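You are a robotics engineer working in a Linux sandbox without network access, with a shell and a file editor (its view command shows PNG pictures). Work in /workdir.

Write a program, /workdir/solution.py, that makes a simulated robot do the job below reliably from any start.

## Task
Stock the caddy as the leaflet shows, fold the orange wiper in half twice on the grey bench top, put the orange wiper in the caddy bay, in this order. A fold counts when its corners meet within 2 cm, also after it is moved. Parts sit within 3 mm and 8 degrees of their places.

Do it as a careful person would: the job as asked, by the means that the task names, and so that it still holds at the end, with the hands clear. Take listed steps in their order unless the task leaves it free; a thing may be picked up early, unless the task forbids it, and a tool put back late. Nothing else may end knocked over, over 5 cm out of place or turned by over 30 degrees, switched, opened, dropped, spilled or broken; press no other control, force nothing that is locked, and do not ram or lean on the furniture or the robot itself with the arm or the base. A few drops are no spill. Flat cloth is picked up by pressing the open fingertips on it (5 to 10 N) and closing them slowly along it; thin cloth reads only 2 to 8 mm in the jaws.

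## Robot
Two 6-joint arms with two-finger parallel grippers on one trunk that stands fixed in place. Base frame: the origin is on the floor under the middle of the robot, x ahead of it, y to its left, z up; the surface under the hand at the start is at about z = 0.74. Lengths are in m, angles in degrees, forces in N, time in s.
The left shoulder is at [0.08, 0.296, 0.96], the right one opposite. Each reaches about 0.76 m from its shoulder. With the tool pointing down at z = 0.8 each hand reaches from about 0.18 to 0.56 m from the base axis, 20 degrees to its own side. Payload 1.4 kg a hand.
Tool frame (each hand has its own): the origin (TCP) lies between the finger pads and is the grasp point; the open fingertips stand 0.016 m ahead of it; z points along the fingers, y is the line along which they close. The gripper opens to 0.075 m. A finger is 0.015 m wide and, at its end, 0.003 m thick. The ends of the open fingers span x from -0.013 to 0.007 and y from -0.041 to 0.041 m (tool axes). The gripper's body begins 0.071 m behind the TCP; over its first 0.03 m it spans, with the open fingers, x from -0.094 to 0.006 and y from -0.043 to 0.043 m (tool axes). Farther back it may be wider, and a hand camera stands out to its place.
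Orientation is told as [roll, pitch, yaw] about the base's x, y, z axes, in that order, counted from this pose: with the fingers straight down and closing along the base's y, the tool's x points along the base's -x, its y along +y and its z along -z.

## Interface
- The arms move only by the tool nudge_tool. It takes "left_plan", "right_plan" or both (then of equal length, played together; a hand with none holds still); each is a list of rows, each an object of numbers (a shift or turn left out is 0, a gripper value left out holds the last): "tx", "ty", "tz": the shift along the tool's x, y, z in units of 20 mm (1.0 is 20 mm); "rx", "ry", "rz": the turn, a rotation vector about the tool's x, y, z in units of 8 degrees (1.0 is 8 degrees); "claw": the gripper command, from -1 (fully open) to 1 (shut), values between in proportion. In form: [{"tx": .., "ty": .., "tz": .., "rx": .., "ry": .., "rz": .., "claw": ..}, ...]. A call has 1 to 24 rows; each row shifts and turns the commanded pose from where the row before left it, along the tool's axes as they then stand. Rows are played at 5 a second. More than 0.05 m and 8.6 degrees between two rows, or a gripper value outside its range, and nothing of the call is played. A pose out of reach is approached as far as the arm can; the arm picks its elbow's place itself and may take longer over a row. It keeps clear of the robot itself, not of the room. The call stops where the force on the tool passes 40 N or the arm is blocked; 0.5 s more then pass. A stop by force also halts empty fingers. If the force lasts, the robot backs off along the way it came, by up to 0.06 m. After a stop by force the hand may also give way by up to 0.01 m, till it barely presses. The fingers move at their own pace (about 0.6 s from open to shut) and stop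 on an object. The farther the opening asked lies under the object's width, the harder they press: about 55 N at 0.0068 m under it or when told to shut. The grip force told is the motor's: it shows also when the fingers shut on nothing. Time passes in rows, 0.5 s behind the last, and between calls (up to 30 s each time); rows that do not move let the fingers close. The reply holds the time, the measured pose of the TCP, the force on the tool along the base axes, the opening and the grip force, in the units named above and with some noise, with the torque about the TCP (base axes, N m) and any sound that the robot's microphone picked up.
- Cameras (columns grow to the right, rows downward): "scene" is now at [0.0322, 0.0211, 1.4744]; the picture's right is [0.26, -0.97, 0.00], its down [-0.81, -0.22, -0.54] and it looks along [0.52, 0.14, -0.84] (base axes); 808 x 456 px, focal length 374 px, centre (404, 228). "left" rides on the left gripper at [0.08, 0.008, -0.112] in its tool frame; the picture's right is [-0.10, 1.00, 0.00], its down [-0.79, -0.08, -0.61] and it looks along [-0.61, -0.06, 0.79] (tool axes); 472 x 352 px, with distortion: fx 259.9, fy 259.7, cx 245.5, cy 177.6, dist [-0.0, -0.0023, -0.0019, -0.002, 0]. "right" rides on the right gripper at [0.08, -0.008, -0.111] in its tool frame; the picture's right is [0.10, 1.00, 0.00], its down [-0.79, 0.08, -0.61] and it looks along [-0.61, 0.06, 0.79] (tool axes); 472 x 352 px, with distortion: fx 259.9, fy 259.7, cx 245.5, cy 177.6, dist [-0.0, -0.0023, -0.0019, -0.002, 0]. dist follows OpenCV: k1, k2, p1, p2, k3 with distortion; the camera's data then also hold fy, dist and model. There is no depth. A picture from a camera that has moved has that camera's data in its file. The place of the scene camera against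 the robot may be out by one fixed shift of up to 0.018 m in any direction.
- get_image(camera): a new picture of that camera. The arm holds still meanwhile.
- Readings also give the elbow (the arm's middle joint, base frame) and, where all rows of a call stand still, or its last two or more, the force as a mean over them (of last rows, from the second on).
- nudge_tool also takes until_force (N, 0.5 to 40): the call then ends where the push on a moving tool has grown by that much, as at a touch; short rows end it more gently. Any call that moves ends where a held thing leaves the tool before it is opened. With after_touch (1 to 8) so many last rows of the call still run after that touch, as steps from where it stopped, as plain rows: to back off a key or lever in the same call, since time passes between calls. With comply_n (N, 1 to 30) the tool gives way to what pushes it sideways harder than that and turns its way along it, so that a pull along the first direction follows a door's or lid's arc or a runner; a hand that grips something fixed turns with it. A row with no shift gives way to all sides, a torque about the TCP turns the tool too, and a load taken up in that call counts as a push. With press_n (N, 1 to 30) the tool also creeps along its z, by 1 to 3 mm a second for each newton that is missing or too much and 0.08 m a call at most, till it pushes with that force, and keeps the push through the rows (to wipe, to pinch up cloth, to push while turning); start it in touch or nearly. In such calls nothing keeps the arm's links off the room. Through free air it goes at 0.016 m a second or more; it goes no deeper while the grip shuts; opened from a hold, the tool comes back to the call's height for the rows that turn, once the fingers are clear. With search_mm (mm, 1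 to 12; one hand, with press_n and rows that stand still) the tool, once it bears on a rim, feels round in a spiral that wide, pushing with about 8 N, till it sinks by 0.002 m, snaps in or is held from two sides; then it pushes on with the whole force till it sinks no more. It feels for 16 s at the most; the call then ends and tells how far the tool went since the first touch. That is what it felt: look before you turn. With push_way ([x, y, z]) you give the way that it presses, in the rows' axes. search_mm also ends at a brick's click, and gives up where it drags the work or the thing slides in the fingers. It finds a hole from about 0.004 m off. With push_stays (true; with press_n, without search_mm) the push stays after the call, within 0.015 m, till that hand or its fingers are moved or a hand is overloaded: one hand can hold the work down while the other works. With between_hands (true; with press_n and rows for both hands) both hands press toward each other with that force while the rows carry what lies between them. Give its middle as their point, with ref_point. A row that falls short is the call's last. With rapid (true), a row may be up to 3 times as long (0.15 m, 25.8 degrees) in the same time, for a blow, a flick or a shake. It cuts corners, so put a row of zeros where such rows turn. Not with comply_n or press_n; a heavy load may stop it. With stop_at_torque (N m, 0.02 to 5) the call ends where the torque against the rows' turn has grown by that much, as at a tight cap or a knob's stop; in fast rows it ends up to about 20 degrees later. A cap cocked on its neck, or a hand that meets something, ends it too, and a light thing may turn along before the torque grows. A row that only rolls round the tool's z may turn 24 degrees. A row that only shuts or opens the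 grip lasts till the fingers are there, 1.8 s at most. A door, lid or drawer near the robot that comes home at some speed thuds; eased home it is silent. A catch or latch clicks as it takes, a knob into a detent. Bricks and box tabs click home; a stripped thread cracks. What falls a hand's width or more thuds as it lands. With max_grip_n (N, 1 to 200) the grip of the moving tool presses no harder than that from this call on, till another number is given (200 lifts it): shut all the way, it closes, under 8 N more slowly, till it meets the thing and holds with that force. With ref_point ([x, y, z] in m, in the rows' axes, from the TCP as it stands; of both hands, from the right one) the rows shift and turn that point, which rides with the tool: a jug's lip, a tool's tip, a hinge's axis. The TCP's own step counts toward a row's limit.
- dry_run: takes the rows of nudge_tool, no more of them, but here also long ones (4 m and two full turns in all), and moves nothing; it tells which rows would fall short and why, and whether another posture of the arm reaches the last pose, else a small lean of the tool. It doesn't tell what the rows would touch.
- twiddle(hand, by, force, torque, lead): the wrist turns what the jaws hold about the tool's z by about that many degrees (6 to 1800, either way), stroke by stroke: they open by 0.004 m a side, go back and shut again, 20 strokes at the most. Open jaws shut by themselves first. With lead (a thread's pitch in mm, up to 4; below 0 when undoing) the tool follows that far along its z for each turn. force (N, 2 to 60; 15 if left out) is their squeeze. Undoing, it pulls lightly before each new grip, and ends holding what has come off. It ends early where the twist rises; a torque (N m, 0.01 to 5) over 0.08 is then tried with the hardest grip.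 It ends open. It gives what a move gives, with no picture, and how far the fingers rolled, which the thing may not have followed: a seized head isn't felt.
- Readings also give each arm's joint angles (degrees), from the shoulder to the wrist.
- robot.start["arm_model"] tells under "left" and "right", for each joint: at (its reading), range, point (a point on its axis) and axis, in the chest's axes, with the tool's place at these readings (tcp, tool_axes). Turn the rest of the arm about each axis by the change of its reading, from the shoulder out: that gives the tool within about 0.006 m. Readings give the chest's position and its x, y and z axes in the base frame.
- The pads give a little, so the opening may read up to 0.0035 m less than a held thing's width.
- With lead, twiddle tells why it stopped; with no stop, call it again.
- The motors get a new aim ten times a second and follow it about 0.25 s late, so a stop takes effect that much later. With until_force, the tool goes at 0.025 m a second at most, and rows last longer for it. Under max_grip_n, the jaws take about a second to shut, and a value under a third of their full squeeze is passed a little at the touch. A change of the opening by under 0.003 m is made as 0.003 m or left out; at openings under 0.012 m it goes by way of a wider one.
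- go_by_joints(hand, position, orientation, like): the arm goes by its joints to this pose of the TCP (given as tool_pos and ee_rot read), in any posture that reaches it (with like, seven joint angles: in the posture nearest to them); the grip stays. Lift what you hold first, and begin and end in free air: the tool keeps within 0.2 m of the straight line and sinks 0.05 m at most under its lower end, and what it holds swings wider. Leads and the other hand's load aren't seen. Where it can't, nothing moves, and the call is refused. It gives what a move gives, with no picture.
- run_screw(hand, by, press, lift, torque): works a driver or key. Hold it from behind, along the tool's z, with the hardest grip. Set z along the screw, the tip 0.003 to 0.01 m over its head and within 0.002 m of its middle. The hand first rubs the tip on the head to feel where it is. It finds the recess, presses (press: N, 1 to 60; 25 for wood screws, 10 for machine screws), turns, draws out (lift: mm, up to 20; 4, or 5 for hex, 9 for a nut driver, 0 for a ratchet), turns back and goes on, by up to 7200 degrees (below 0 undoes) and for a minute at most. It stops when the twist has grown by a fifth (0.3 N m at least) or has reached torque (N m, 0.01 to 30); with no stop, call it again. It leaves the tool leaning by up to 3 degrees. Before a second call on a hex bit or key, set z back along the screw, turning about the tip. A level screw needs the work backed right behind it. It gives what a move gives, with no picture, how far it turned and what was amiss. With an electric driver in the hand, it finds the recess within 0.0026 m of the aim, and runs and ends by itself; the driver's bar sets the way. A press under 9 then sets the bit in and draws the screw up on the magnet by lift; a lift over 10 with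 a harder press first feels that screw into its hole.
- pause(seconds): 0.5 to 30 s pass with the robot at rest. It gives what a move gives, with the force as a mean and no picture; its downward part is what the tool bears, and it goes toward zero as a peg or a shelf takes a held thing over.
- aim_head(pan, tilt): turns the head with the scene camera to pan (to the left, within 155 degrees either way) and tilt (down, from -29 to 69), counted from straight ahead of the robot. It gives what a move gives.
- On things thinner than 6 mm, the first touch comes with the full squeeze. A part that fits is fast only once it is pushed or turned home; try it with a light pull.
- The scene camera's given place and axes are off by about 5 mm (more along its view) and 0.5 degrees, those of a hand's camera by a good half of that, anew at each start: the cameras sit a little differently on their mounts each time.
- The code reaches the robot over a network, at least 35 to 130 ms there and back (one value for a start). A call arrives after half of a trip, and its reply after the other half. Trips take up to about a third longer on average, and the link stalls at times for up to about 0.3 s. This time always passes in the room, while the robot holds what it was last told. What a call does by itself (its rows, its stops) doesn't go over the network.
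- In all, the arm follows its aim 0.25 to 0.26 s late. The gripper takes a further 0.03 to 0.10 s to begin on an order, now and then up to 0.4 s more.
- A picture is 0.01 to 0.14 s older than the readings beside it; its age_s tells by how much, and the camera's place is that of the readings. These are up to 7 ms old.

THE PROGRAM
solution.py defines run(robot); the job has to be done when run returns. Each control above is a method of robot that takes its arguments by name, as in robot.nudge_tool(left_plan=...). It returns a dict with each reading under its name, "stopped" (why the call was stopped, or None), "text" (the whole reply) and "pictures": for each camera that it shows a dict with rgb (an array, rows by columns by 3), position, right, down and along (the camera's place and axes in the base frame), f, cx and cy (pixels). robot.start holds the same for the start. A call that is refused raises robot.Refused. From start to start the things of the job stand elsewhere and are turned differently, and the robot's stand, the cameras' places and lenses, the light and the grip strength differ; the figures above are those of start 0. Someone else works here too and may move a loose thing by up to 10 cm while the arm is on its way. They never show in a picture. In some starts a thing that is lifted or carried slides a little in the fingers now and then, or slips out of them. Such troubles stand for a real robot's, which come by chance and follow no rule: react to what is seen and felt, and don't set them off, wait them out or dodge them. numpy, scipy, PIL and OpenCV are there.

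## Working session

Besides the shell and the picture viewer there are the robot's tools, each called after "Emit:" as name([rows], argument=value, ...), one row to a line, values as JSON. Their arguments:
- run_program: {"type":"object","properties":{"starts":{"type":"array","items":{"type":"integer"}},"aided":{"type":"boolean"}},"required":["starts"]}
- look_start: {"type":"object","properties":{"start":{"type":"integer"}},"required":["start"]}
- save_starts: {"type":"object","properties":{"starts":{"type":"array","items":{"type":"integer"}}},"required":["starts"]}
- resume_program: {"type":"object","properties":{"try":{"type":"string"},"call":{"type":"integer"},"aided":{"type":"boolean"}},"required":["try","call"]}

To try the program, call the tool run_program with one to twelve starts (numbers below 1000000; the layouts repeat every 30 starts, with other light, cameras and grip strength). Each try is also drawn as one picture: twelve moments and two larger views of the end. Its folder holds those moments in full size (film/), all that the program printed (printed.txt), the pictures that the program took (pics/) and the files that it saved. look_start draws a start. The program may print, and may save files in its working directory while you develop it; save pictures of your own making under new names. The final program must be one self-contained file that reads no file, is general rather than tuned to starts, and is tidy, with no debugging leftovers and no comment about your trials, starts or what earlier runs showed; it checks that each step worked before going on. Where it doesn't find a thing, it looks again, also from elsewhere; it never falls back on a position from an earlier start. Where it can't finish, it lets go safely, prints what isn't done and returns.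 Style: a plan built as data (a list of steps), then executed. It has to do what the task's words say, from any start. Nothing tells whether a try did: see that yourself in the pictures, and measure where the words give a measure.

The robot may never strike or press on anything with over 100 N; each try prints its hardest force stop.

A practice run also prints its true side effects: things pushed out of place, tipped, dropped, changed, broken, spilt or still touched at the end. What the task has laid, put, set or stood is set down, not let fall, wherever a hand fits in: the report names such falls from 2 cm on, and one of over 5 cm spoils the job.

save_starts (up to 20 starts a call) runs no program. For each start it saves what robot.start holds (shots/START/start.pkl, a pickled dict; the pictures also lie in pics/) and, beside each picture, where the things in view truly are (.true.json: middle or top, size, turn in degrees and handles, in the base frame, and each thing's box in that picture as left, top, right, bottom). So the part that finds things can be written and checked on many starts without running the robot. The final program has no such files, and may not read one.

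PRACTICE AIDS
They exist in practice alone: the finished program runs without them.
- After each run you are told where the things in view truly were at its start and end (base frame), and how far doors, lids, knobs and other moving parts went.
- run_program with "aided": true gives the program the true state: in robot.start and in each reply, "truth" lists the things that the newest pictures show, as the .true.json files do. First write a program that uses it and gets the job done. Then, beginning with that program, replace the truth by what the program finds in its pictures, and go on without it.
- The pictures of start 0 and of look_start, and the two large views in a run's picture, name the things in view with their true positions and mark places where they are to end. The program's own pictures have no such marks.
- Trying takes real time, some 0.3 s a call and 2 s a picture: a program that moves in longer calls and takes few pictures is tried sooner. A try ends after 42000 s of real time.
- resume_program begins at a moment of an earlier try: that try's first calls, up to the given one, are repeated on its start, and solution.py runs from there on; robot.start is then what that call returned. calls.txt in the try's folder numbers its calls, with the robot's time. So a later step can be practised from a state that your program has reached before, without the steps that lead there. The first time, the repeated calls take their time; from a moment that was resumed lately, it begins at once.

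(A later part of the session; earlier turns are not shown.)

```bash
cd /workdir/dev; cat src/66_folding.py src/64_spreading.py src/60_wiper.py
```

```text
# ---------------------------------------------------------------- folding the wiper

HALF_SIDE = WIPER_SIDE / 2
FINGER_WIDTH = 0.015
PLEAT_INSET = 0.012
# The lower ply of the first fold juts out by this much, so that the fingertips can take it for the second.
MARGIN = 0.010
TAUT = 0.003


@dataclass
class Hem:
    """An edge of the wiper: for each hand that comes from outside a corner, and the way into the cloth."""

    corners: dict

    @classmethod
    def toward(cls, outline, heading):
        return cls({hand: outline.frame[(outline.frame @ level(heading - 45 * side)).argmax()] for hand, side in SIDE.items()})

    @property
    def middle(self):
        return np.mean(list(self.corners.values()), 0)

    @property
    def along(self):
        return unit(self.corners["right"] - self.corners["left"])

    @property
    def inward(self):
        return np.cross(UP, self.along)


def hem_toward(outline, heading):
    return Hem.toward(outline, heading)


def first_pleats(end, inward):
    """The pleats that raise a crease near one of its ends, for a hand that stands either way round."""
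    return [Pinch(end + inset * inward, np.cross(UP, inward), facing=facing)
            for facing, inset in ((inward, PLEAT_INSET), (-inward, PLEAT_INSET + FINGER_WIDTH))]


def second_pleats(closed, opened):
    """The pleats on the middles of the doubled cloth's closed and open edges."""
    across, turns = unit(opened - closed), np.arange(0, 91, 15)
    return {"left": [Pinch(closed + PLEAT_INSET * across + PLY * UP, np.cross(UP, facing), facing=facing, cost=(turn / 20) ** 2)
                     for turn, facing in zip(turns, level(heading_of(across) + turns))],
            "right": [Pinch(opened - 0.004 * across, np.cross(UP, across), facing=-across, least_lean=30)]}


def double_over(rig, room, holds, motion, way):
    """Lift cloth held along its middle and lay it out doubled; the motion moves the crease, which leads along a way."""
    ends = {hand: hold.moved(motion) for hand, hold in holds.items()}
    apart = unit(ends["left"].pinch.place - ends["right"].pinch.place)
    for hand, end in ends.items():
        ahead = end.pinch.way * np.sign(end.pinch.way @ way) * PLEAT_OPENING / 2
        end.pinch = replace(end.pinch, place=end.pinch.place + ahead + SIDE[hand] * TAUT / 2 * apart, drift=-ahead)
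    lay_out(rig, room, ends, way, 0.135, 0.015)


def strip_places(room):
    """Places for the first crease, as its middle and heading, the ones first that suit the second fold."""
    places = []
    for heading, aside in product((0, -10, -20, -30), (0, 0.03, 0.06)):
        across = HALF_SIDE * level(heading - 90)
        corner = np.array([max(room.front + 0.02, 0.24) - across[0], working_corner(room)[1] + 0.015 - aside, WIPER_Z])
        middle = corner + HALF_SIDE * level(heading)
        places.append((best_holds(room, second_pleats(middle, middle + across))[1], middle, heading))
    return sorted(places, key=lambda place: place[0])


def fold_first(rig, room, outline):
    """Lift the flat cloth by the middles of its side edges and lay it out doubled, its crease toward the caddy."""
    near, far = Hem.toward(outline, 180), Hem.toward(outline, 0)
    edges = {hand: np.array([near.corners[hand], far.corners[other(hand)]]) for hand in SIDE}
    crease = Hem({hand: edge.mean(0) - MARGIN / 2 * near.inward for hand, edge in edges.items()})
    pinches = {hand: first_pleats(crease.corners[hand], side * crease.along) for hand, side in SIDE.items()}
    choices = []
    for cost, middle, heading in strip_places(room):
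        motion = taking(crease.middle, heading - heading_of(crease.along), middle + PLY * UP)
        choices.append((cost + best_holds(room, pinches, motions=[motion])[1], motion, heading))
    _, motion, heading = min(choices, key=lambda choice: choice[0])
    dbg('strip', [(round(c[0]), c[2]) for c in choices])  #dbg
    holds = choose_holds(room, pinches, motions=[motion])
    hover_over(rig, room, holds, 0.08)
    for hand, edge in edges.items():
        view = rig.look(hand)
        seen = [corners_seen([view], end, outline.middle - end, 0.02) for end in edge]
        if all(seen):
            off = (seen[0][0].point + seen[1][0].point) / 2 - edge.mean(0)
            dbg('off', hand, off)  #dbg
            holds[hand] = holds[hand].moved(pose_of(off))
    double_over(rig, room, close_on(rig, holds), motion, level(heading + 90))


def fold_second(rig, room, outline):
    """Lift the doubled cloth by its middle and lay it out with the new crease nearest."""
    opened, closed = Hem.toward(outline, -105), Hem.toward(outline, 75)
    width = (closed.middle - opened.middle) @ opened.inward
    pinches = second_pleats(opened.middle + width * opened.inward, opened.middle)
    motions = [pose_of(back * opened.along + 2 * PLY * UP) for back in (-0.07, -0.035, 0, 0.035)]
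    motion = min(motions, key=lambda motion: best_holds(room, pinches, motions=[motion])[1] + 50 * motion[0, 3])
    holds = choose_holds(room, pinches, motions=[motion])
    hover_over(rig, room, holds, 0.04)
    closer = Outline(rig.look("right"), opened.middle)
    along, inward = ((closer.points[closer.sure] - opened.middle) @ way for way in (opened.along, opened.inward))
    near = (np.abs(along) < 0.04) & (np.abs(inward) < 0.02)
    if near.sum() < 15:
        raise Trouble("the wiper is not where it was")
    dbg('edge off', np.median(inward[near]), near.sum())  #dbg
    holds["right"] = holds["right"].moved(pose_of(np.median(inward[near]) * opened.inward))
    holds = close_on(rig, holds)
    rig.look_round(); W('lifted')  #dbg
    double_over(rig, room, holds, motion, -opened.along)
# ---------------------------------------------------------------- spreading the wiper out

SIDE_GAP = 0.04
TIP_DEPTH = 0.019
PLEATED_SPAN = 0.196
DIAGONAL = WIPER_SIDE * np.sqrt(2)


def working_corner(room):
    """Where the near left corner of the wiper is to lie: beside the caddy, in reach of both hands."""
    return np.array([max(room.front + 0.015, 0.275), min(room.caddy[1, 3] - CADDY_HALF[1] - SIDE_GAP, 0), WIPER_Z])


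def pleats_near(room, outline, tip, hem=None):
    """For some directions, or along a hem, the pleat nearest to a tip that has both fingertips on the cloth."""
    places = Chart(tip - 0.1, tip + 0.1, 0.002).points(WIPER_Z).reshape(-1, 3)
    places[:, 0] = np.maximum(places[:, 0], room.front + 0.012)
    pinches, inward = [], outline.inward_at(tip)
    headings = inward + np.arange(-75, 90, 30) if hem is None else [heading_of(hem * (hem @ level(inward)))]
    for way in level(np.array(headings)):
        draw = way * PLEAT_OPENING / 2
        inside = np.minimum(*(WIPER_CHART.read(outline.depth, places + side * draw) for side in (-1, 1)))
        costs = np.linalg.norm(places - tip, axis=1) + 5 * np.maximum(0.011 - inside, 0)
        pinches.append(Pinch(places[costs.argmin()], way, drift=draw, cost=costs.min() / 0.01))
    return pinches


def gathers_near(room, outline, tip):
    """For some directions the pinch that stands astride a tip and pushes its edges together."""
    offsets = outline.points[np.linalg.norm(outline.points - tip, axis=1) < 0.03] - tip
    pinches = []
    for turn, facing in product((0, -15, 15, -30, 30), (1, -1)):
        ahead, across = level(outline.inward_at(tip) + turn + np.array([0, 90]))
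        depth = TIP_DEPTH - 0.004 * facing
        sides = offsets[offsets @ ahead < depth + 0.002] @ across
        place = at_height(tip + (depth - 0.008) * ahead + across * (sides.min() + sides.max()) / 2, BENCH_Z)
        pinches.append(Pinch(place, across, max(np.ptp(sides), 0.02) + 0.016, 0.008 * ahead, facing * ahead, (turn / 12) ** 2))
    return pinches


def take_tips(rig, room, outline, wanted, pinches_near):
    """Pinch tips of the outline, each where a look from close by shows it."""
    idle = next((arm.balls for hand, arm in rig.arms.items() if hand not in wanted), None)
    pinches = {hand: pinches_near(room, outline, tip) for hand, tip in wanted.items()}
    holds = choose_holds(room, pinches, idle)
    hover_over(rig, room, holds, 0.06)
    for hand, tip in wanted.items():
        closer = Outline(rig.look(hand), holds[hand].pinch.place)
        near = np.linalg.norm(closer.points - tip, axis=1) < 0.035
        if not near.any():
            raise Trouble("the wiper is not where it was")
        nearest = np.flatnonzero(near)[(closer.points[near] @ level(outline.inward_at(tip))).argmin()]
        dbg('closer', hand, tip[:2], np.round(1e3 * (closer.points[nearest] - tip)[:2]), closer.sure[nearest])  #dbg
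        if closer.sure[nearest] and pinches_near is gathers_near:
            pinches[hand] = gathers_near(room, closer, closer.points[nearest])
        elif closer.sure[nearest]:
            pinches[hand] = [pinch.moved(pose_of(closer.points[nearest] - tip)) for pinch in pinches[hand]]
        pinches[hand] = [replace(pinch, facing=level(holds[hand].heading)) for pinch in pinches[hand]
                         if pinch.facing is None or pinch.facing @ level(holds[hand].heading) > 0]
    holds = choose_holds(room, pinches, idle)
    hover_over(rig, room, holds, 0.03)
    return close_on(rig, holds)


def take_one_ply(rig, room, hand, heading, choices):
    """Pinch the tip that points toward a heading; again and in other ways while that takes no ply or several."""
    for left, pinches_near in reversed(list(enumerate(reversed(choices)))):
        outline = Outline(rig.look("scene"))
        try:
            take_tips(rig, room, outline, {hand: outline.farthest(heading)}, pinches_near)
            if rig.arms[hand].opening < ONE_PLY or not left:
                return
        except Trouble:
            if not left:
                raise
        let_go(rig, room, [hand])


def draw_along(rig, room, ends, axes, way, length, drag=0.0):
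    """Lift held cloth of a length until it hangs free, and draw it out along a way to just over end points."""
    stations = [(length + drag + 0.01, length + 0.03)] + [(1.08 * up - 0.016 + drag, up) for up in np.linspace(length - 0.01, 0.02, 6)]
    tracks = {hand: [end - back * way + up * UP for back, up in stations + [(0, 0.015)]] for hand, end in ends.items()}
    carry_wiper(rig, room, {hand: track[0] for hand, track in tracks.items()}, axes)
    rig.look('scene'); W('hanging')  #dbg
    lead_wiper(rig, room, {hand: track[1:] for hand, track in tracks.items()}, axes)


def lay_out(rig, room, holds, way, length, drag):
    """Draw held cloth out along a way and set it down in these holds."""
    draw_along(rig, room, {hand: hold.pinch.at(0) for hand, hold in holds.items()},
               {hand: hold.axes for hand, hold in holds.items()}, way, length, drag)
    set_down(rig, holds)


def unfold(rig, room, heading):
    """Open the cloth corner by corner: what trails behind when it is drawn out is one of its own corners."""
    start, length = working_corner(room), DIAGONAL - TIP_DEPTH
    for count in range(5):
        take_one_ply(rig, room, "right", heading, (gathers_near, pleats_near, pleats_near))
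        draw_along(rig, room, {"right": start + [0.12, -0.04 - length, 0]}, {"right": tool_axes(50, 10)}, level(-90), length)
        offsets = Outline(rig.look("scene")).points - tips(rig)["right"]
        trailing = offsets[np.linalg.norm(offsets, axis=1).argmax()]
        heading = heading_of(trailing)
        dbg('# drawn', np.linalg.norm(trailing)); W('drawn')  #dbg
        if np.linalg.norm(trailing) > length - 0.05 - 0.01 * count:
            break
        let_go(rig, room)
    else:
        raise Trouble("the wiper does not fall open")
    take_one_ply(rig, room, "left", heading, (gathers_near, gathers_near, pleats_near))
    ends = {"left": start + [0.24, -0.02, 0], "right": start + [0.24, -0.015 - span_of(rig), 0]}
    draw_along(rig, room, ends, {"left": tool_axes(-50, 35), "right": tool_axes(50, 10)}, level(0), DIAGONAL / 2)
    let_go(rig, room, ["right"])
    rig.look('scene'); dbg('# triangle'); W('triangle')  #dbg
    take_one_ply(rig, room, "right", 180, (pleats_near,) * 3)
    ends = {"left": start + [0.29, -0.02, 0], "right": start + [0.29, -0.02 - min(span_of(rig) + 0.02, WIPER_SIDE - 0.04), 0]}
    draw_along(rig, room, ends, {"left": tool_axes(-20, 35), "right": tool_axes(10, 25)}, level(0), 0.27)
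    let_go(rig, room)


def tip_cost(room, corner):
    """How little a tip of the outline promises to be one of the cloth's own corners."""
    return corner.blunt / 0.01 + abs(corner.angle - 90) / 20 + 0.03 / corner.lengths.min() + 5 * (corner.point[0] < room.front)


def hem_cost(room, outline, left, right):
    """How little two tips promise to be the ends of one hem that the hands can take."""
    span = right.point - left.point
    count = (right.index - left.index) % len(outline.points)
    rims = np.split(np.roll(outline.points, -left.index, 0) - left.point, [count])
    bulges = [np.abs(np.cross(rim, unit(span))[:, 2]).max() for rim in rims]
    awkward = abs(wrapped(-90 - heading_of(span))) > 45 or bulges[0] > bulges[1]
    return (min(bulges) / 0.015 + abs(np.linalg.norm(span) - WIPER_SIDE) / 0.02
            + tip_cost(room, left) + tip_cost(room, right) + 100 * awkward)


def smooth(rig, room, outline, left, right):
    """Lift the cloth by the ends of a hem and lay it out flat with that hem nearest."""
    holds = take_tips(rig, room, outline, {"left": left, "right": right}, partial(pleats_near, hem=right - left))
    turn, start = wrapped(-90 - heading_of(right - left)), working_corner(room) + [0.02, (PLEATED_SPAN - WIPER_SIDE) / 2, 0]
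    ends = {"left": start, "right": start - PLEATED_SPAN * level(90)}
    pinches = {hand: [hold.pinch.moved(taking(hold.pinch.at(0), turn, ends[hand]))] for hand, hold in holds.items()}
    lay_out(rig, room, choose_holds(room, pinches), level(180), 0.28, min(0.375 - start[0], 0.07))
    park(rig, room)


def lies_flat(outline):
    """Whether the outline is a square with four sharp corners and side edges of full length."""
    if outline.area < 0.88 * WIPER_SIDE**2:
        return False
    near, far = hem_toward(outline, 180), hem_toward(outline, 0)
    edges = [np.linalg.norm(near.corners[hand] - far.corners[other(hand)]) for hand in SIDE]
    blunt = cdist(outline.frame, outline.points).min(1)
    dbg('misfit edges', np.round(edges, 3), 'blunt', np.round(blunt, 3))  #dbg
    return outline.misfit(WIPER_SIDE, WIPER_SIDE) < 0.025 and min(edges) > WIPER_SIDE - 0.011 and blunt.max() < 0.013


def hem_to_smooth(room, outline):
    """The ends of the most promising hem that the hands can take, or None."""
    hems = [(hem_cost(room, outline, *pair), *(corner.point for corner in pair)) for pair in permutations(outline.corners, 2)]
    for cost, left, right in sorted(hems, key=lambda hem: hem[0]):
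        dbg('hem cost', round(cost, 1), left, right)  #dbg
        if cost > 7 or outline.area < 0.05:
            return None
        if best_holds(room, {hand: pleats_near(room, outline, tip, right - left) for hand, tip in zip(SIDE, (left, right))})[0]:
            return left, right


def spread_wiper(rig, room, outline, attempt):
    """One go at getting the cloth flat, by the means that its outline and the goes so far suggest."""
    hem = hem_to_smooth(room, outline)
    if hem and attempt % 6 < 5:
        smooth(rig, room, outline, *hem)
    else:
        best = min(outline.corners, key=lambda corner: tip_cost(room, corner), default=None)
        unfold(rig, room, heading_of(best.point - outline.middle) if attempt and best else -125)
# ---------------------------------------------------------------- seeing the wiper

WIPER_SIDE = 0.292
WIPER_Z = BENCH_Z + 0.002
WIPER_CHART = Chart((0.10, -0.85), (0.90, 0.40), 0.001)


def wiper_cover(view):
    """For each pixel the share that the wiper takes up."""
    red, green, blue = np.moveaxis(view.smooth + 5, -1, 0)
    orange = (red > 2.0 * blue) & (red > 1.45 * green) & (green > 1.27 * blue)
    core = ndimage.binary_opening(orange, np.ones((4, 4)))
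    if core.sum() < 250:
        raise Trouble("the wiper is not seen")
    warm = view.rgb[..., 1] - view.rgb[..., 2]
    usual = blurred(warm * core, 4) / np.maximum(blurred(core, 4), 1e-6)
    usual = np.where(ndimage.binary_dilation(core, iterations=12), usual, np.inf)
    return np.where(core, 1, np.clip(warm / np.maximum(usual, 0.5 * np.median(warm[core])), 0, 1)).astype(np.float32)


@dataclass
class Corner:
    """Where two straight stretches of an outline meet: their directions from there, their lengths."""

    point: np.ndarray
    ways: np.ndarray
    lengths: np.ndarray
    blunt: float
    index: int

    @property
    def angle(self):
        return np.degrees(np.arccos(self.ways[0] @ self.ways[1]))


def line_through(points):
    """The middle and direction of the line that fits points, and their greatest distance from it."""
    offsets = points - points.mean(0)
    way = np.linalg.svd(offsets, full_matrices=False)[2][0]
    return points.mean(0), way * np.sign(way @ offsets[-1]), np.abs(np.cross(offsets, way)[:, 2]).max()


def crossing(a, a_way, b, b_way):
    return a + a_way * np.cross(b - a, b_way)[2] / np.cross(a_way, b_way)[2]


class Outline:
    """The wiper's outline as if it all lay at one height, counter-clockwise from above.

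    With near, it is the outline of the piece that shows most around that point.
    """

    def __init__(self, view, near=None, z=WIPER_Z):
        pixels = view.project(WIPER_CHART.points(z))
        self.seen = view.inside(pixels, 0)
        if view.tool is not None:
            self.seen &= ~cover(view, view.pose, (view.tool, view.opening), grow=3)(pixels)
        mask = (view.sample(pixels, blurred(wiper_cover(view), 0.5)) > 0.5) & self.seen
        around = True if near is None else np.linalg.norm(WIPER_CHART.points(near[2]) - near, axis=-1) < 0.07
        self.mask = ndimage.binary_fill_holes(largest_patch(mask, around))
        if self.mask.sum() < 1000:
            raise Trouble("the wiper is not on the bench")
        border = cv2.findContours(self.mask.astype(np.uint8), cv2.RETR_EXTERNAL, cv2.CHAIN_APPROX_NONE)[0][0]
        places = ndimage.gaussian_filter1d(WIPER_CHART.place(border[:, 0, ::-1]), 1.5, axis=0, mode="wrap")
        run = np.cumsum(np.linalg.norm(places - np.roll(places, 1, 0), axis=1))
        even = np.arange(0, run[-1], 0.001)
        self.points = np.c_[np.stack([np.interp(even, run, each) for each in places.T], 1), np.full(len(even), z)]
        self.sure = WIPER_CHART.read(ndimage.minimum_filter(self.seen, 7), self.points) > 0.5
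        self.sure &= ~view.hidden(self.points)
        self.area = self.mask.sum() * WIPER_CHART.cell**2
        self.middle = at_height(WIPER_CHART.place(np.argwhere(self.mask).mean(0)), z)

    def farthest(self, heading):
        return self.points[(self.points @ level(heading)).argmax()]

    def inward_at(self, tip):
        """The heading from a tip of the outline into the cloth."""
        return heading_of(self.points[np.linalg.norm(self.points - tip, axis=1) < 0.03].mean(0) - tip)

    @cached_property
    def depth(self):
        return ndimage.distance_transform_edt(self.mask) * WIPER_CHART.cell

    @cached_property
    def corners(self):
        before, after = (unit(np.roll(self.points, shift, 0) - self.points) for shift in (20, -20))
        bend = np.degrees(np.arctan2(np.cross(-before, after)[:, 2], -(before * after).sum(1)))
        corners = []
        for index in np.flatnonzero((bend == ndimage.maximum_filter1d(bend, 41, mode="wrap")) & (bend > 45)):
            sides = [(index + way * np.arange(8, 320)) % len(bend) for way in (1, -1)]
            if not all(self.sure[side[5:22]].all() for side in sides):
                continue
            lengths = [max(n for n in range(20, 313, 4) if n == 20 or line_through(self.points[side[:n]])[2] < 0.004)
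                       for side in sides]
            (a, a_way, _), (b, b_way, _) = (line_through(self.points[side[:min(n, 50)]]) for side, n in zip(sides, lengths))
            point = crossing(a, a_way, b, b_way)
            corners.append(Corner(point, np.array([a_way, b_way]), (np.array(lengths) + 8) / 1000,
                                  np.linalg.norm(self.points - point, axis=1).min(), index))
        return corners

    @cached_property
    def frame(self):
        """The corners of the four straight lines that fit best, counter-clockwise."""
        corners = np.c_[cv2.boxPoints(cv2.minAreaRect(self.points[:, :2].astype(np.float32))), [self.middle[2]] * 4]
        corners = corners[np.argsort(heading_of(corners - self.middle))]
        for reach in (0.04, 0.015, 0.008):
            lines = []
            for start, side in zip(corners, np.roll(corners, -1, 0) - corners):
                share = (self.points - start) @ side / (side @ side)
                near = (np.abs(share - 0.5) < 0.42) & (np.abs(np.cross(self.points - start, unit(side))[:, 2]) < reach)
                lines.append(line_through(self.points[near])[:2] if near.sum() > 20 else (start, unit(side)))
            corners = np.array([crossing(*lines[k - 1], *lines[k]) for k in range(4)])
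        return corners

    def misfit(self, length, width):
        """By how much the outline departs from a rectangle of this size."""
        sides = np.roll(self.frame, -1, 0) - self.frame
        lengths = np.linalg.norm(sides, axis=1)
        outside = np.cross(self.points[:, None] - self.frame, unit(sides))[..., 2].max(1)
        skew = abs(unit(sides[0] - sides[2]) @ (sides[1] - sides[3])) / 2
        dbg('misfit', lengths, round(outside.max(), 4), round(outside.min(), 4), round(skew, 4))  #dbg
        return max(min(np.abs(lengths - np.roll([length, width] * 2, k)).max() for k in (0, 1)),
                   outside.max(), -outside.min() / 2, skew / 2)


def corners_seen(views, near, inward, within):
    """The square corners that pictures show near a point, with the cloth on their inward side."""
    corners = []
    for view in views:
        with suppress(Trouble):
            found = [corner for corner in Outline(view, near).corners if np.linalg.norm(corner.point - near) < within
                     and abs(corner.angle - 90) < 30 and unit(corner.ways.sum(0)) @ unit(inward) > 0.8]
            dbg('seen', view.n, [(c.point[:2], round(c.angle), c.lengths, round(c.blunt, 3)) for c in found])  #dbg
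            corners += found
    return corners
```

```bash
cd /workdir/dev; cat src/40_room.py dbg.py; cat B.sh V.sh; cat src/00_head.py
```

```text
# ---------------------------------------------------------------- keeping clear

# Balls along an arm: shares of shoulder, elbow and the two wrist points, and the radius.
ARM_BALLS = np.array([(0, 1 - s, s, 0, 0.045) for s in np.linspace(0, 1.06, 6)] + [(0, 0, 0.3, 0.7, 0.042)])
WRIST_MOTOR = 0.055, 0.03
TRUNK = (-0.3, -0.44, 0.825), (0.166, 0.44, 0.94)
# The leaflet's frame stands in the middle of its lower edge and leans back with it.
LEAFLET_LEAN, LEAFLET_BOX = 35.0, ((0, -0.215, -0.02), (0.3, 0.215, 0.33))
TWEAKS = np.array(list(product(range(-70, 71, 10), range(-70, 71, 10), (-30, 0, 30))), float)


def other(hand):
    return "left" if hand == "right" else "right"


def box_distance(points, low, high):
    outside = np.maximum(np.subtract(low, points), points - high)
    return np.linalg.norm(np.maximum(outside, 0), axis=-1) + np.minimum(outside.max(-1), 0)


def arm_balls(hand, points, axes, opening):
    """Middles and radii of balls that fill hand and arm at these tool points and axes."""
    balls = hand_balls(hand, opening)
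    joints = arm_points(hand, solve_arm(hand, points, axes)[0])
    root, _, first, second = np.moveaxis(joints, -2, 0)
    motor = second + WRIST_MOTOR[0] * unit(np.cross(second - first, np.cross(UP, root - arm_root(hand))))
    middles = [points[..., None, :] + balls[:, :3] @ np.swapaxes(axes, -1, -2), ARM_BALLS[:, :4] @ joints, motor[..., None, :]]
    return np.concatenate(middles, -2), np.r_[balls[:, 3], ARM_BALLS[:, 4], WRIST_MOTOR[1]]


def balls_at(hand, pose, opening=0.04):
    return arm_balls(hand, pose[:3, 3], pose[:3, :3], opening)


def balls_apart(balls, others):
    """The least gap between an arm in many postures and the other one, with the berth that the robot keeps."""
    (middles, radii), (other_middles, other_radii) = balls, others
    berth = np.select([radii > 0.04, radii > 0.025], [0.02, 0.008])
    gaps = (cdist(middles.reshape(-1, 3), other_middles) - other_radii - berth).min(1)
    return (gaps.reshape(middles.shape[:-1]) - radii - berth).min(-1)


@dataclass
class Room:
    """What stands on and around the bench."""

    caddy: np.ndarray
    front: float
    wall: float
    leaflet: np.ndarray
    parts: dict = field(default_factory=dict)

    def distance(self, points, but=None):
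        """How far points are from everything other than the bench top."""
        local = carry(np.linalg.inv(self.caddy), points)
        outer = box_distance(local, np.r_[-CADDY_HALF, 0], np.r_[CADDY_HALF, DECK_Z])
        bay = box_distance(local - BAY_MIDDLE, (-BAY_HALF, -BAY_HALF, 0), (BAY_HALF, BAY_HALF, 2))
        gaps = [np.maximum(outer, -bay), self.wall - points[..., 1], box_distance(points, *TRUNK),
                box_distance(carry(np.linalg.inv(self.leaflet), points), *LEAFLET_BOX)]
        return np.min(gaps + [part.distance(points) for kind, part in self.parts.items() if kind != but], 0)

    def clearance(self, balls, but=None):
        """The least gap that balls leave; the fingers' small ones may come down to the bench."""
        middles, radii = balls
        above = np.where(radii > 0.0075, middles[..., 2] - BENCH_Z, np.inf)
        return (np.minimum(self.distance(middles, but), above) - radii).min(-1)


def crowding(gaps, wanted):
    """A cost that is nothing at the wanted gap and steep toward no gap."""
    return 30 * (np.maximum(wanted - gaps, 0) / wanted) ** 2 + 300 * (gaps < 0.15 * wanted)


def plan_track(room, hand, wishes, others, opening, free_end, berth):
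    """Poses that keep the wished fingertip places, turned as little as reach and clearance need.

    The first wish is where the hand is; others lists the other arm's balls at each wish.
    """
    turns = Rotation.from_rotvec(TWEAKS, degrees=True).as_matrix()
    changes = cdist(TWEAKS, TWEAKS, "sqeuclidean") / 20**2
    sizes = (TWEAKS**2).sum(1) / 35**2
    total, layers = np.where(sizes > 0, np.inf, 0), []
    for wish, beside in zip(wishes[1:], others[1:]):
        axes = turns @ wish[:3, :3]
        points = tip_of(wish) - tip_in(axes)
        fits = in_reach(hand, points, axes, spare=0.012, room=6)
        costs = sizes + 2000 + 5000 * np.maximum(0.012 - solve_arm(hand, points, axes)[1], 0)
        if fits.any():
            balls = arm_balls(hand, points[fits], axes[fits], opening)
            costs[fits] = (sizes[fits] + crowding(room.clearance(balls), 0.02 + berth)
                           + crowding(balls_apart(balls, beside) - 0.01, 0.025 + 2 * berth))
        through = total[:, None] + changes
        layers.append((through.argmin(0), points, axes))
        total = through.min(0) + costs
    choice, track = total.argmin() if free_end else sizes.argmin(), []
    dbg('track', hand, len(wishes), round(total[choice], 1))  #dbg
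    for before, points, axes in reversed(layers):
        track.insert(0, pose_of(points[choice], axes[choice]))
        choice = before[choice]
    return track


def plan_tracks(rig, room, wishes, free_end, jaws, berth):
    """Tracks for one hand or both through equally many wished poses."""
    count = len(next(iter(wishes.values())))
    tracks = {hand: [arm.pose] + list(wishes.get(hand, [arm.pose] * count)) for hand, arm in rig.arms.items()}
    for hand in wishes:
        beside = [balls_at(other(hand), pose) for pose in tracks[other(hand)]]
        widest = max(rig.arms[hand].opening, jaws.get(hand, 0))
        tracks[hand][1:] = plan_track(room, hand, tracks[hand], beside, widest, free_end, berth)
    balls = {hand: [balls_at(hand, pose, rig.arms[hand].opening) for pose in track] for hand, track in tracks.items()}
    for gaps in [list(map(balls_apart, *balls.values()))] + [list(map(room.clearance, balls[hand])) for hand in wishes]:
        if min(gaps) < min(gaps[0] - 0.003, 0.0):
            dbg('gaps', np.round(gaps, 3))  #dbg
            raise Trouble("there is no free way for the arms")
    return {hand: tracks[hand][1:] for hand in wishes}


def follow(rig, room, wishes, free_end=True, **options):
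    """Take hands through wished poses; where the robot refuses a posture, go on with a wider berth."""
    for berth in (0.0, 0.015, 0.03):
        tracks = plan_tracks(rig, room, wishes, free_end, options.get("jaws", {}), berth)
        stopped = rig.move(tracks, **options)
        if stopped != "out of reach":
            break
        done = np.argmin(sum(cdist([tip_of(pose) for pose in way], [tip_of(rig.arms[hand].pose)])
                             for hand, way in wishes.items()))
        wishes = {hand: way[done:] for hand, way in wishes.items()}
    if stopped or max(gap(rig.arms[hand].pose, track[-1])[0] for hand, track in tracks.items()) > 0.045:
        raise Trouble(f"a move was cut short ({stopped or 'out of reach'})")


def heading_for(hand, pose):
    """The tool's heading if it were stood upright, counted from the way that its arm points."""
    x, z = pose[:3, 0], pose[:3, 2]
    radial = heading_of(pose[:3, 3] - arm_root(hand))
    return radial + wrapped(heading_of(-x - x[2] / (1 - z[2]) * (z - UP)) - radial)


def turning(hand, start, end, share):
    """Axes part of the way between two poses, going round by the side that the wrist allows."""
    first, last = heading_for(hand, start), heading_for(hand, end)
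    untwisted = blend(start @ turn_about_z(first), end @ turn_about_z(last), share)
    return (untwisted @ turn_about_z(-first - share * (last - first)))[:3, :3]


def tip_in(axes):
    """The point between the fingertips' rear edges, at the height of their lowest point, from the TCP."""
    return axes @ (FINGER_END + [0.007, 0, 0]) - UP * 0.015 * np.maximum(axes[..., 2:, 0], 0)


def tip_of(pose):
    return pose[:3, 3] + tip_in(pose[:3, :3])


def at_tip(tip, axes):
    return pose_of(tip - tip_in(axes), axes)


def arch(hand, start, end, height, count=8):
    """Wished poses that rise to a height, cross over and come down."""
    first, last = tip_of(start), tip_of(end)
    tops = [at_height(tip, max(tip[2], height)) for tip in (first, last)]
    shares = np.linspace(0, 1, count - 1)
    return [at_tip(tops[0] + share * (tops[1] - tops[0]), turning(hand, start, end, share)) for share in shares] + [end]


def travel(rig, room, goals, height=BENCH_Z + 0.13, **options):
    """Take hands to poses: over an arch of a height, or directly where they are close by."""
    gaps = np.array([gap(rig.arms[hand].pose, goal) for hand, goal in goals.items()])
    close_by = (gaps < (0.06, 50)).all()
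    ways = {hand: arch(hand, rig.arms[hand].pose, goal, 0 if close_by else height, 3 if close_by else 8) for hand, goal in goals.items()}
    follow(rig, room, ways, free_end=False, **options)


# ---- dev only
import pickle as _pk, time as _time, os as _os
np.set_printoptions(precision=4, suppress=True, linewidth=200)
class _D: n=0; t0=_time.time(); truth={}; calls=0; time=0; on=True; last=None; tag=''
def dbg(*a):
    if _D.on: print(f'[{_time.time()-_D.t0:.0f}s c{_D.calls} t{_D.time}]',*a,file=open('log.txt','a'))
    else: print(*a)
def dbg_move(rig,hand,reply,options):
    arm=rig.arms[hand]
    print(f'c{_D.calls} t{reply["time"]}',hand,'at',arm.point,'off',np.round((arm.read[:3,3]-pose_at(hand,arm.aim)[:3,3])*1e3,1),np.round(arm.angles-arm.aim,2),'F',arm.force,'open',arm.opening,options,reply['stopped'],
          [l for l in reply['text'].split('\n') if not l.startswith(('left_','right_','time:','chest','head pan')) and 'joints allow' not in l],file=open('moves.txt','a'))
def dbg_view(rig,camera,view):
    d=dict(vars(view)); d['rgb']=np.clip(np.round(view.rgb),0,255).astype(np.uint8)
    view.n=_D.n
    _pk.dump(dict(view=d,cam=camera,truth=_D.truth,calls=_D.calls),open(f'v{_D.n:03d}_{camera}.pkl','wb')); _D.n+=1
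def dbg_save(name,**k):
    if _D.on: _pk.dump(k,open(f's{_D.n:03d}_{name}.pkl','wb'))
def dbg_img(name,im):
    if _D.on: cv2.imwrite(f'i{_D.n:03d}_{name}.png',np.clip(im,0,255).astype(np.uint8)[...,::-1])
class Rec:
    def __init__(s,r):
        s._r=r; s.start=r.start; s.Refused=r.Refused; s._t(r.start)
    def _t(s,rep):
        _D.last=rep; _D.time=rep.get('time',_D.time)
        _D.truth={**_D.truth,**{t['name']:t for t in rep.get('truth') or []}}
    def __getattr__(s,n):
        def f(**k):
            rep=getattr(s._r,n)(**k); _D.calls+=1; s._t(rep); return rep
        return f
def load_view(f):
    d=_pk.load(open(f,'rb')); v=View.__new__(View); vars(v).update(d['view']); v.rgb=v.rgb.astype(np.float32); v.truth=d['truth']; v.cam=d['cam']; v.calls=d['calls']; return v
def start_sig(robot):
    p=robot.start['pictures']; return tuple(np.round(np.r_[p['scene']['position'],robot.start['head pan, tilt']],3).tolist())
def dev_setup(robot,park=True):
    rig=Rig(robot); sig=start_sig(robot) if 'left' in robot.start.get('pictures',{}) else None
    if park:
        rig.swing({h:park_pose(h) for h in SIDE}); rig.take(robot.aim_head(pan=0,tilt=57))
    if sig in _CAL or (sig is None and _USE):
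        c=_CAL[sig or _USE]
        for h,a in rig.arms.items(): a.errors,a.camera_error=map(np.array,c['arms'][h])
        rig.scene_error=np.array(c['scene']); caddy=np.array(c['caddy'])
    else:
        view=rig.look('scene'); seen=find_caddy(view)
        caddy=calibrate(rig,dev_room(seen))
        rig.scene_error=fit_scene_camera(view,caddy,seen)
    dbg_save('cal',sig=sig,caddy=caddy,arms={h:(a.errors,a.camera_error) for h,a in rig.arms.items()},scene=rig.scene_error)
    _D.caddy=caddy
    return rig,caddy
def mine(points): return np.array(points)
def W(tag=''):
    if 'orange wiper' not in _D.truth: return
    w=_D.truth['orange wiper']; c=mine(w['own_corners']); dbg('wiper',tag,np.round(c,3).tolist(),w['lies_open'],w['top_z'],'sides',np.round(np.linalg.norm(c-np.roll(c,1,0),axis=1),3)); return c
def dev_room(caddy):
    cx,cy=caddy[:2,3]
    lx,ly=_D.truth['leaflet']['centre'][:2] if 'leaflet' in _D.truth else (cx+0.35,cy-0.08)
    return Room(caddy,cx-0.19,cy+0.385,pose_of([lx,ly,BENCH_Z])@turn_about_z(_D.truth['leaflet']['yaw']+90 if 'leaflet' in _D.truth else 0)@small_motion([-0.097,0,0,0,np.radians(LEAFLET_LEAN),0]),{**{k:Part(k,at_height(carry(caddy,k.socket),BAY_Z)) for k in KINDS},**{k.name:Part(k,at_height(_D.truth[k.name]['centre'],BENCH_Z)) for k in KINDS if k.name in _D.truth}})
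def FE(tag):
    c=W(tag)
    if c is None: return
    d=lambda i,j:np.linalg.norm(c[i]-c[j]); dbg(tag,'fold1 err',np.round(min([d(0,1),d(2,3)],[d(0,3),d(1,2)],key=max),4),'all',round(max(d(i,j) for i in range(4) for j in range(i)),4))
def survey(rig,tag):
    o=Outline(rig.look('scene')); dbg('#',tag,round(o.area,4)); dbg('tips',[(np.round(c.point[:2],3).tolist(),round(c.angle),c.lengths.tolist(),round(float(c.blunt),3)) for c in o.corners]); FE('# '+tag); return o
def SE(tag):
    c=W(tag)
    if c is None: return
    pairs=min([(0,1),(3,2)],[(0,3),(1,2)],key=lambda ps:max(np.linalg.norm(c[i]-c[j]) for i,j in ps))
    u=unit(at_height(c[list(pairs[0])].mean(0)-c[list(pairs[1])].mean(0),0)); u*=np.sign(u[0]); w=np.cross(u,UP)
    dbg('strip errors (along, out)',[(np.round(c[i,:2],3).tolist(),np.round(1e3*np.array([(c[i]-c[j])@u,(c[i]-c[j])@w,c[i,2]-c[j,2]])).tolist()) for i,j in pairs])
#!/bin/bash
# B.sh template 'args' [start] [lib]
cd /workdir/dev; (cat ${4:-c43lib.py}; sed "s/ARGS/$2/" $1) > cur.py; python3 build.py cur.py ${3:-25}
#!/bin/bash
# V.sh N cols scale views : digest of the last N runs
cd /workdir/dev; RS=$(ls ../runs | tail -$1); A=""
for R in $RS; do echo == $R; grep -E "closed \[0|Error|TROUB|Trouble|misfit|wiper (${T:-closed|down|# square})|# [a-z]* fold1 err${X:+|$X}" ../runs/$R/log.txt | sed 's/np.float64//g; s/array//g; s/^\[[0-9]*s \(c[0-9]*\) t[0-9.]*\]/\1/; s/sides.*//' | cut -c1-${C:-170}; A="$A $R:$4"; done; python3 full.py $2 $3 $A; date
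"""Stock the press care caddy, fold the orange wiper twice and lay it in the caddy's bay.

Lengths are in metres and angles in degrees unless a name says otherwise. A pose is a
4 x 4 matrix in the base frame. The arms' readings are some degrees off, so the program
first fits their errors to pictures of the caddy's deck and then works in corrected poses.
"""

from contextlib import suppress
from dataclasses import dataclass, field, replace
from functools import cached_property, partial
from itertools import permutations, product, repeat

import cv2
import numpy as np
from scipy import ndimage
from scipy.optimize import least_squares
from scipy.spatial.distance import cdist
from scipy.spatial.transform import Rotation

BENCH_Z = 0.74
UP = np.array([0.0, 0.0, 1.0])


class Trouble(Exception):
    """A step could not be done."""


# ---------------------------------------------------------------- poses


def pose_of(point, axes=np.eye(3)):
    pose = np.eye(4)
    pose[:3, :3], pose[:3, 3] = axes, point
    return pose


def small_motion(six):
    """The pose given by a shift and a rotation vector in radians."""
    return pose_of(six[:3], Rotation.from_rotvec(six[3:6]).as_matrix())


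def turn_about_z(angle):
    return small_motion([0, 0, 0, 0, 0, np.radians(angle)])


def six_of(pose):
    return np.r_[pose[:3, 3], Rotation.from_matrix(pose[:3, :3]).as_rotvec()]


def between(start, end):
    """The end pose as seen from the start pose."""
    return np.linalg.solve(start, end)


def carry(pose, points):
    return np.asarray(points) @ pose[:3, :3].T + pose[:3, 3]


def shifted(pose, by):
    return pose_of(pose[:3, 3] + by, pose[:3, :3])


def blend(start, end, share):
    turn = Rotation.from_matrix(start[:3, :3].T @ end[:3, :3]).as_rotvec()
    axes = start[:3, :3] @ Rotation.from_rotvec(turn * share).as_matrix()
    return pose_of(start[:3, 3] + share * (end[:3, 3] - start[:3, 3]), axes)


def gap(start, end):
    """Distance and angle between two poses."""
    six = six_of(between(start, end))
    return np.linalg.norm(six[:3]), np.degrees(np.linalg.norm(six[3:]))


def unit(vector):
    vector = np.asarray(vector, float)
    return vector / np.maximum(np.linalg.norm(vector, axis=-1, keepdims=True), 1e-12)


def level(heading):
    """The level unit vector with this heading."""
    angle = np.radians(heading)
    return np.stack([np.cos(angle), np.sin(angle), 0 * angle], -1)


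def heading_of(vector):
    return np.degrees(np.arctan2(vector[..., 1], vector[..., 0]))


def wrapped(angle):
    return (angle + 180) % 360 - 180


def at_height(point, z):
    return np.array([point[0], point[1], z])


def tool_axes(heading, lean, roll=0.0):
    """Axes of a tool whose fingers lean from straight down toward a heading."""
    angles = np.stack(np.broadcast_arrays(roll, -np.asarray(lean), heading), -1)
    return Rotation.from_euler("xyz", angles, degrees=True).as_matrix() * [-1, 1, -1]


def tool_pose(point, heading, lean, roll=0.0):
    return pose_of(point, tool_axes(heading, lean, roll))
```

```bash
cd /workdir/dev; cat > c46t.py <<'EOF'
def gather(rig,hand,hold,weight=4.0,push=3.5,gain=250):
    miss=touch_down(rig,{hand:hold.pose()},{hand:weight})[hand]
    arm=rig.arms[hand]; way=unit(hold.pinch.drift)
    ops=line(arm.opening,0,int(arm.opening/0.0035)+1)
    for part in np.array_split(ops,4):
        poses=[shifted(hold.pose(each),miss) for each in part]
        rig.press({hand:poses},{hand:[push*way-weight*UP]*len(part)},{hand:part})
        lag=(tip_of(poses[-1])-tip_of(arm.pose))@way
        dbg('lag',round(1e3*lag,1),round(push,1),arm.opening,arm.force)
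        push=np.clip(push+gain*lag,0,9)
    dbg('closed',[arm.opening]); W('closed')
    rises=(0,0,0.003,0.01,0.025)
    rig.press({hand:[shifted(arm.pose,r*UP) for r in rises]},{hand:[-s*weight*UP for s in (0.6,0.2,0,0,0)]},{hand:[0]*5})
    dbg('closed',[arm.opening])
    return hold.moved(pose_of(at_height(miss,0)))
def rolled(axes,t,angle): return Rotation.from_rotvec(np.cross(UP,t)*np.radians(angle)).as_matrix()@axes
def flip(rig,room,o,A=0.06,D=0.022,SHORT=0.015,ROLL=60,H=0.02,TOP=0.076):
    end,goal=Hem.toward(o,90),Hem.toward(o,-90); t=-goal.inward
    point=end.corners['left']+A*end.along
    idle=rig.arms['left'].balls
    holds=choose_holds(room,{'right':[edge_gather(point,end.inward,D)]},idle)
    hover_over(rig,room,holds,0.04)
    closer=Outline(rig.look('right'),point)
    along, inward = ((closer.points[closer.sure] - point) @ way for way in (end.along, end.inward))
    near = (np.abs(along) < 0.03) & (np.abs(inward) < 0.02)
    off=np.median(inward[near])*end.inward
    h=gather(rig,'right',holds["right"].moved(pose_of(off)))
    start=h.pinch.at(0); aim=at_height(goal.corners['right']-A*goal.along+SHORT*goal.inward,start[2]); dbg('aim',start,aim)
    ang=np.radians([30,50,70,90,110,130,145,158])
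    st=[((1-np.cos(a))/2,TOP*np.sin(a)+H*a/np.pi*0.6,min(1,a/2.4)) for a in ang]+[(1,H,1)]
    poses=[at_tip(start+s*(aim-start)+z*UP,rolled(h.axes,t,a*ROLL)) for s,z,a in st]
    follow(rig,room,{'right':poses[:5]},step=0.02); rig.look('scene')
    follow(rig,room,{'right':poses[5:]},step=0.02,rest=2); rig.look('right'); W('down')
    p=rig.arms['right'].pose; up=p[:3,1]*np.sign(p[2,1])
    ops=line(0.003,0.035,5)
    rig.press({'right':[shifted(p,up*x/2) for x in ops]},{},{'right':ops},rest=2)
    p=rig.arms['right'].pose
    rig.move({'right':[shifted(p,0.04*t+0.005*UP),shifted(p,0.06*t+0.05*UP)]},step=0.012); rig.look('right')
    park(rig,room); o=survey(rig,'square'); o.misfit(HALF_SIDE,HALF_SIDE)
def run(robot):
    rig,caddy=dev_setup(robot,park=False); room=dev_room(caddy)
    flip(rig,room,survey(rig,'strip'),ARGS)
EOF
./B.sh c46t.py 'A=0.055,D=0.028,SHORT=0.018,TOP=0.11'
```

```text
(no output)
```

Emit:
resume_program(try="096_start25", call=182, aided=true)

```text
start 25: the program ran to its end; ended at 357 s after 21 calls; force stops 0; side effects: none; picture: runs/100_start25/film.png
truly, at the start (base frame, m): oil bottle middle [0.507, 0.265, 0.784], turned -85.0 degrees; spirit bottle middle [0.41, 0.229, 0.778], turned -69.0 degrees; grease pot middle [0.462, 0.385, 0.764], turned 4.0 degrees; polish bottle middle [0.58, 0.252, 0.774], turned -128.0 degrees; swab tube middle [0.555, 0.142, 0.78], turned 46.0 degrees; brass brush middle [0.453, 0.217, 0.781], turned -90.0 degrees; go gauge middle [0.301, 0.254, 0.773], turned -85.0 degrees; loupe middle [0.197, 0.29, 0.761], turned 62.0 degrees; no-go gauge middle [0.254, 0.328, 0.773], turned -67.0 degrees; bristle brush middle [0.225, 0.215, 0.781], turned -93.0 degrees; orange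 wiper middle [0.373, -0.197, 0.763], its own corners [[0.375, -0.222, 0.741], [0.304, -0.263, 0.741], [0.411, -0.177, 0.748], [0.425, -0.092, 0.741]], 23% lying open; grey bench top top [0.498, -0.16, 0.74], turned -90.0 degrees; caddy bay top [0.298, 0.055, 0.744], turned -90.0 degrees; care caddy middle [0.348, 0.055, 0.752], turned -90.0 degrees; leaflet middle [0.707, -0.02, 0.873], turned -88.0 degrees
truly, at the end (base frame, m): oil bottle middle [0.507, 0.265, 0.784], turned -85.0 degrees; spirit bottle middle [0.41, 0.229, 0.778], turned -69.0 degrees; grease pot middle [0.462, 0.385, 0.764], turned 4.0 degrees; polish bottle middle [0.58, 0.252, 0.774], turned -128.0 degrees; swab tube middle [0.555, 0.142, 0.78], turned 46.0 degrees; brass brush middle [0.453, 0.217, 0.781], turned -90.0 degrees; go gauge middle [0.301, 0.254, 0.773], turned -85.0 degrees; loupe middle [0.197, 0.29, 0.761], turned 62.0 degrees; no-go gauge middle [0.254, 0.328, 0.773], turned -67.0 degrees; bristle brush middle [0.225, 0.215, 0.781], turned -93.0 degrees; orange wiper middle [0.386, -0.297, 0.748], its own corners [[0.441, -0.375, 0.741], [0.457, -0.372, 0.741], [0.434, -0.376, 0.744], [0.434, -0.358, 0.748]], 25% lying open; grey bench top top [0.498, -0.16, 0.74], turned -90.0 degrees; caddy bay top [0.298, 0.055, 0.744], turned -90.0 degrees
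```

```bash
cd /workdir/dev; X='lag|wiper # strip' ./V.sh 1 3 0.8 2,3,4,5
```

```text
== 100_start25
c1 wiper # strip [[0.441, -0.375, 0.743], [0.456, -0.372, 0.741], [0.462, -0.083, 0.755], [0.452, -0.085, 0.752]] 0.49 0.768 
c1 # strip fold1 err [0.0154 0.0106] all 0.293
c8 lag -0.2 3.5 0.0259 [-0.7  3.8  3.9]
c9 lag 0.3 3.4 0.0157 [-1.7  2.2  5.9]
c10 lag -2.8 3.5 0.0067 [-0.8  3.1  4.9]
c11 lag -3.8 2.8 0.0019 [0.1 1.6 5.9]
c11 closed [0.0019]
c11 wiper closed [[0.441, -0.375, 0.743], [0.456, -0.372, 0.741], [0.46, -0.1, 0.746], [0.448, -0.104, 0.754]] 0.47 0.768 
c12 closed [0.0019]
c16 wiper down [[0.441, -0.375, 0.741], [0.457, -0.372, 0.741], [0.433, -0.376, 0.744], [0.434, -0.359, 0.747]] 0.25 0.772 
c21 wiper # square [[0.441, -0.375, 0.741], [0.457, -0.372, 0.741], [0.434, -0.376, 0.744], [0.434, -0.358, 0.748]] 0.25 0.771 
c21 # square fold1 err [0.0163 0.0184] all 0.0278
c21 misfit [0.128  0.1463 0.1472 0.1439] 0.0025 -0.0072 0.0021
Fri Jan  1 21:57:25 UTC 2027
```

View /workdir/view/v.png

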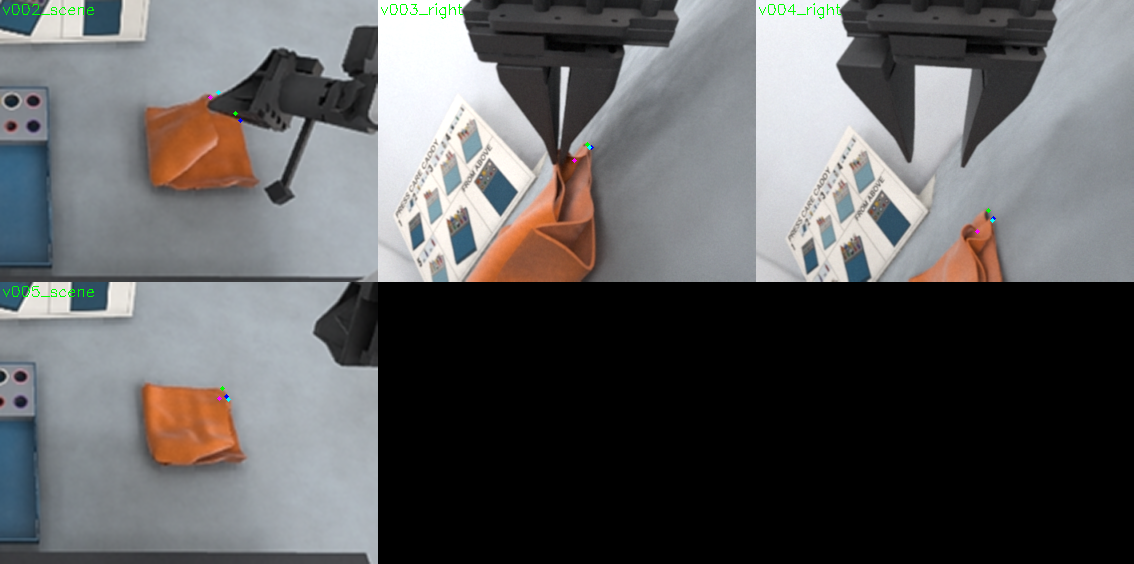

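```bash
cd /workdir/dev; python3 - <<'EOF'
s=open('c46t.py').read()
a=s.index("    p=rig.arms['right'].pose; up="); b=s.index("    park(rig,room); o=survey")
s=s[:a]+'''    p=rig.arms['right'].pose
    if ROLL>30:
        up=p[:3,1]*np.sign(p[2,1]); ops=line(0.003,0.035,5)
        rig.press({'right':[shifted(p,up*x/2) for x in ops]},{},{'right':ops},rest=2)
        p=rig.arms['right'].pose
        rig.move({'right':[shifted(p,0.04*t+0.005*UP),shifted(p,0.06*t+0.05*UP)]},step=0.012); rig.look('right')
    else:
        ops=line(0.003,0.045,6)
        rig.press({'right':[shifted(p,t*x/2) for x in ops]},{},{'right':ops},rest=2); rig.look('right')
        rig.shift({'right':0.05*UP},step=0.012)
'''+s[b:]
open('c46t.py','w').write(s)
EOF
./B.sh c46t.py 'A=0.045,D=0.028,SHORT=0.026,TOP=0.05,ROLL=0,H=0.012'
```

```text
(no output)
```

Emit:
resume_program(try="096_start25", call=182, aided=true)

```text
start 25: the program ran to its end; ended at 353 s after 19 calls; force stops 0; side effects: none; picture: runs/101_start25/film.png
truly, at the start (base frame, m): oil bottle middle [0.507, 0.265, 0.784], turned -85.0 degrees; spirit bottle middle [0.41, 0.229, 0.778], turned -69.0 degrees; grease pot middle [0.462, 0.385, 0.764], turned 4.0 degrees; polish bottle middle [0.58, 0.252, 0.774], turned -128.0 degrees; swab tube middle [0.555, 0.142, 0.78], turned 46.0 degrees; brass brush middle [0.453, 0.217, 0.781], turned -90.0 degrees; go gauge middle [0.301, 0.254, 0.773], turned -85.0 degrees; loupe middle [0.197, 0.29, 0.761], turned 62.0 degrees; no-go gauge middle [0.254, 0.328, 0.773], turned -67.0 degrees; bristle brush middle [0.225, 0.215, 0.781], turned -93.0 degrees; orange wiper middle [0.373, -0.197, 0.763], its own corners [[0.375, -0.222, 0.741], [0.304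, -0.263, 0.741], [0.411, -0.177, 0.748], [0.425, -0.092, 0.741]], 23% lying open; grey bench top top [0.498, -0.16, 0.74], turned -90.0 degrees; caddy bay top [0.298, 0.055, 0.744], turned -90.0 degrees; care caddy middle [0.348, 0.055, 0.752], turned -90.0 degrees; leaflet middle [0.707, -0.02, 0.873], turned -88.0 degrees
truly, at the end (base frame, m): oil bottle middle [0.507, 0.265, 0.784], turned -85.0 degrees; spirit bottle middle [0.41, 0.229, 0.778], turned -69.0 degrees; grease pot middle [0.462, 0.385, 0.764], turned 4.0 degrees; polish bottle middle [0.58, 0.252, 0.774], turned -128.0 degrees; swab tube middle [0.555, 0.142, 0.78], turned 46.0 degrees; brass brush middle [0.453, 0.217, 0.781], turned -90.0 degrees; go gauge middle [0.301, 0.254, 0.773], turned -85.0 degrees; loupe middle [0.197, 0.29, 0.761], turned 62.0 degrees; no-go gauge middle [0.254, 0.328, 0.773], turned -67.0 degrees; bristle brush middle [0.225, 0.215, 0.781], turned -93.0 degrees; orange wiper middle [0.386, -0.296, 0.746], its own corners [[0.441, -0.375, 0.743], [0.457, -0.373, 0.741], [0.453, -0.365, 0.748], [0.443, -0.358, 0.749]], 26% lying open; grey bench top top [0.498, -0.16, 0.74], turned -90.0 degrees; caddy bay top [0.298, 0.055, 0.744], turned -90.0 degrees
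```

```bash
cd /workdir/dev; ./B.sh c46t.py 'A=0.045,D=0.028,SHORT=0.026,TOP=0.10,ROLL=-15,H=0.012'
```

```text
(no output)
```

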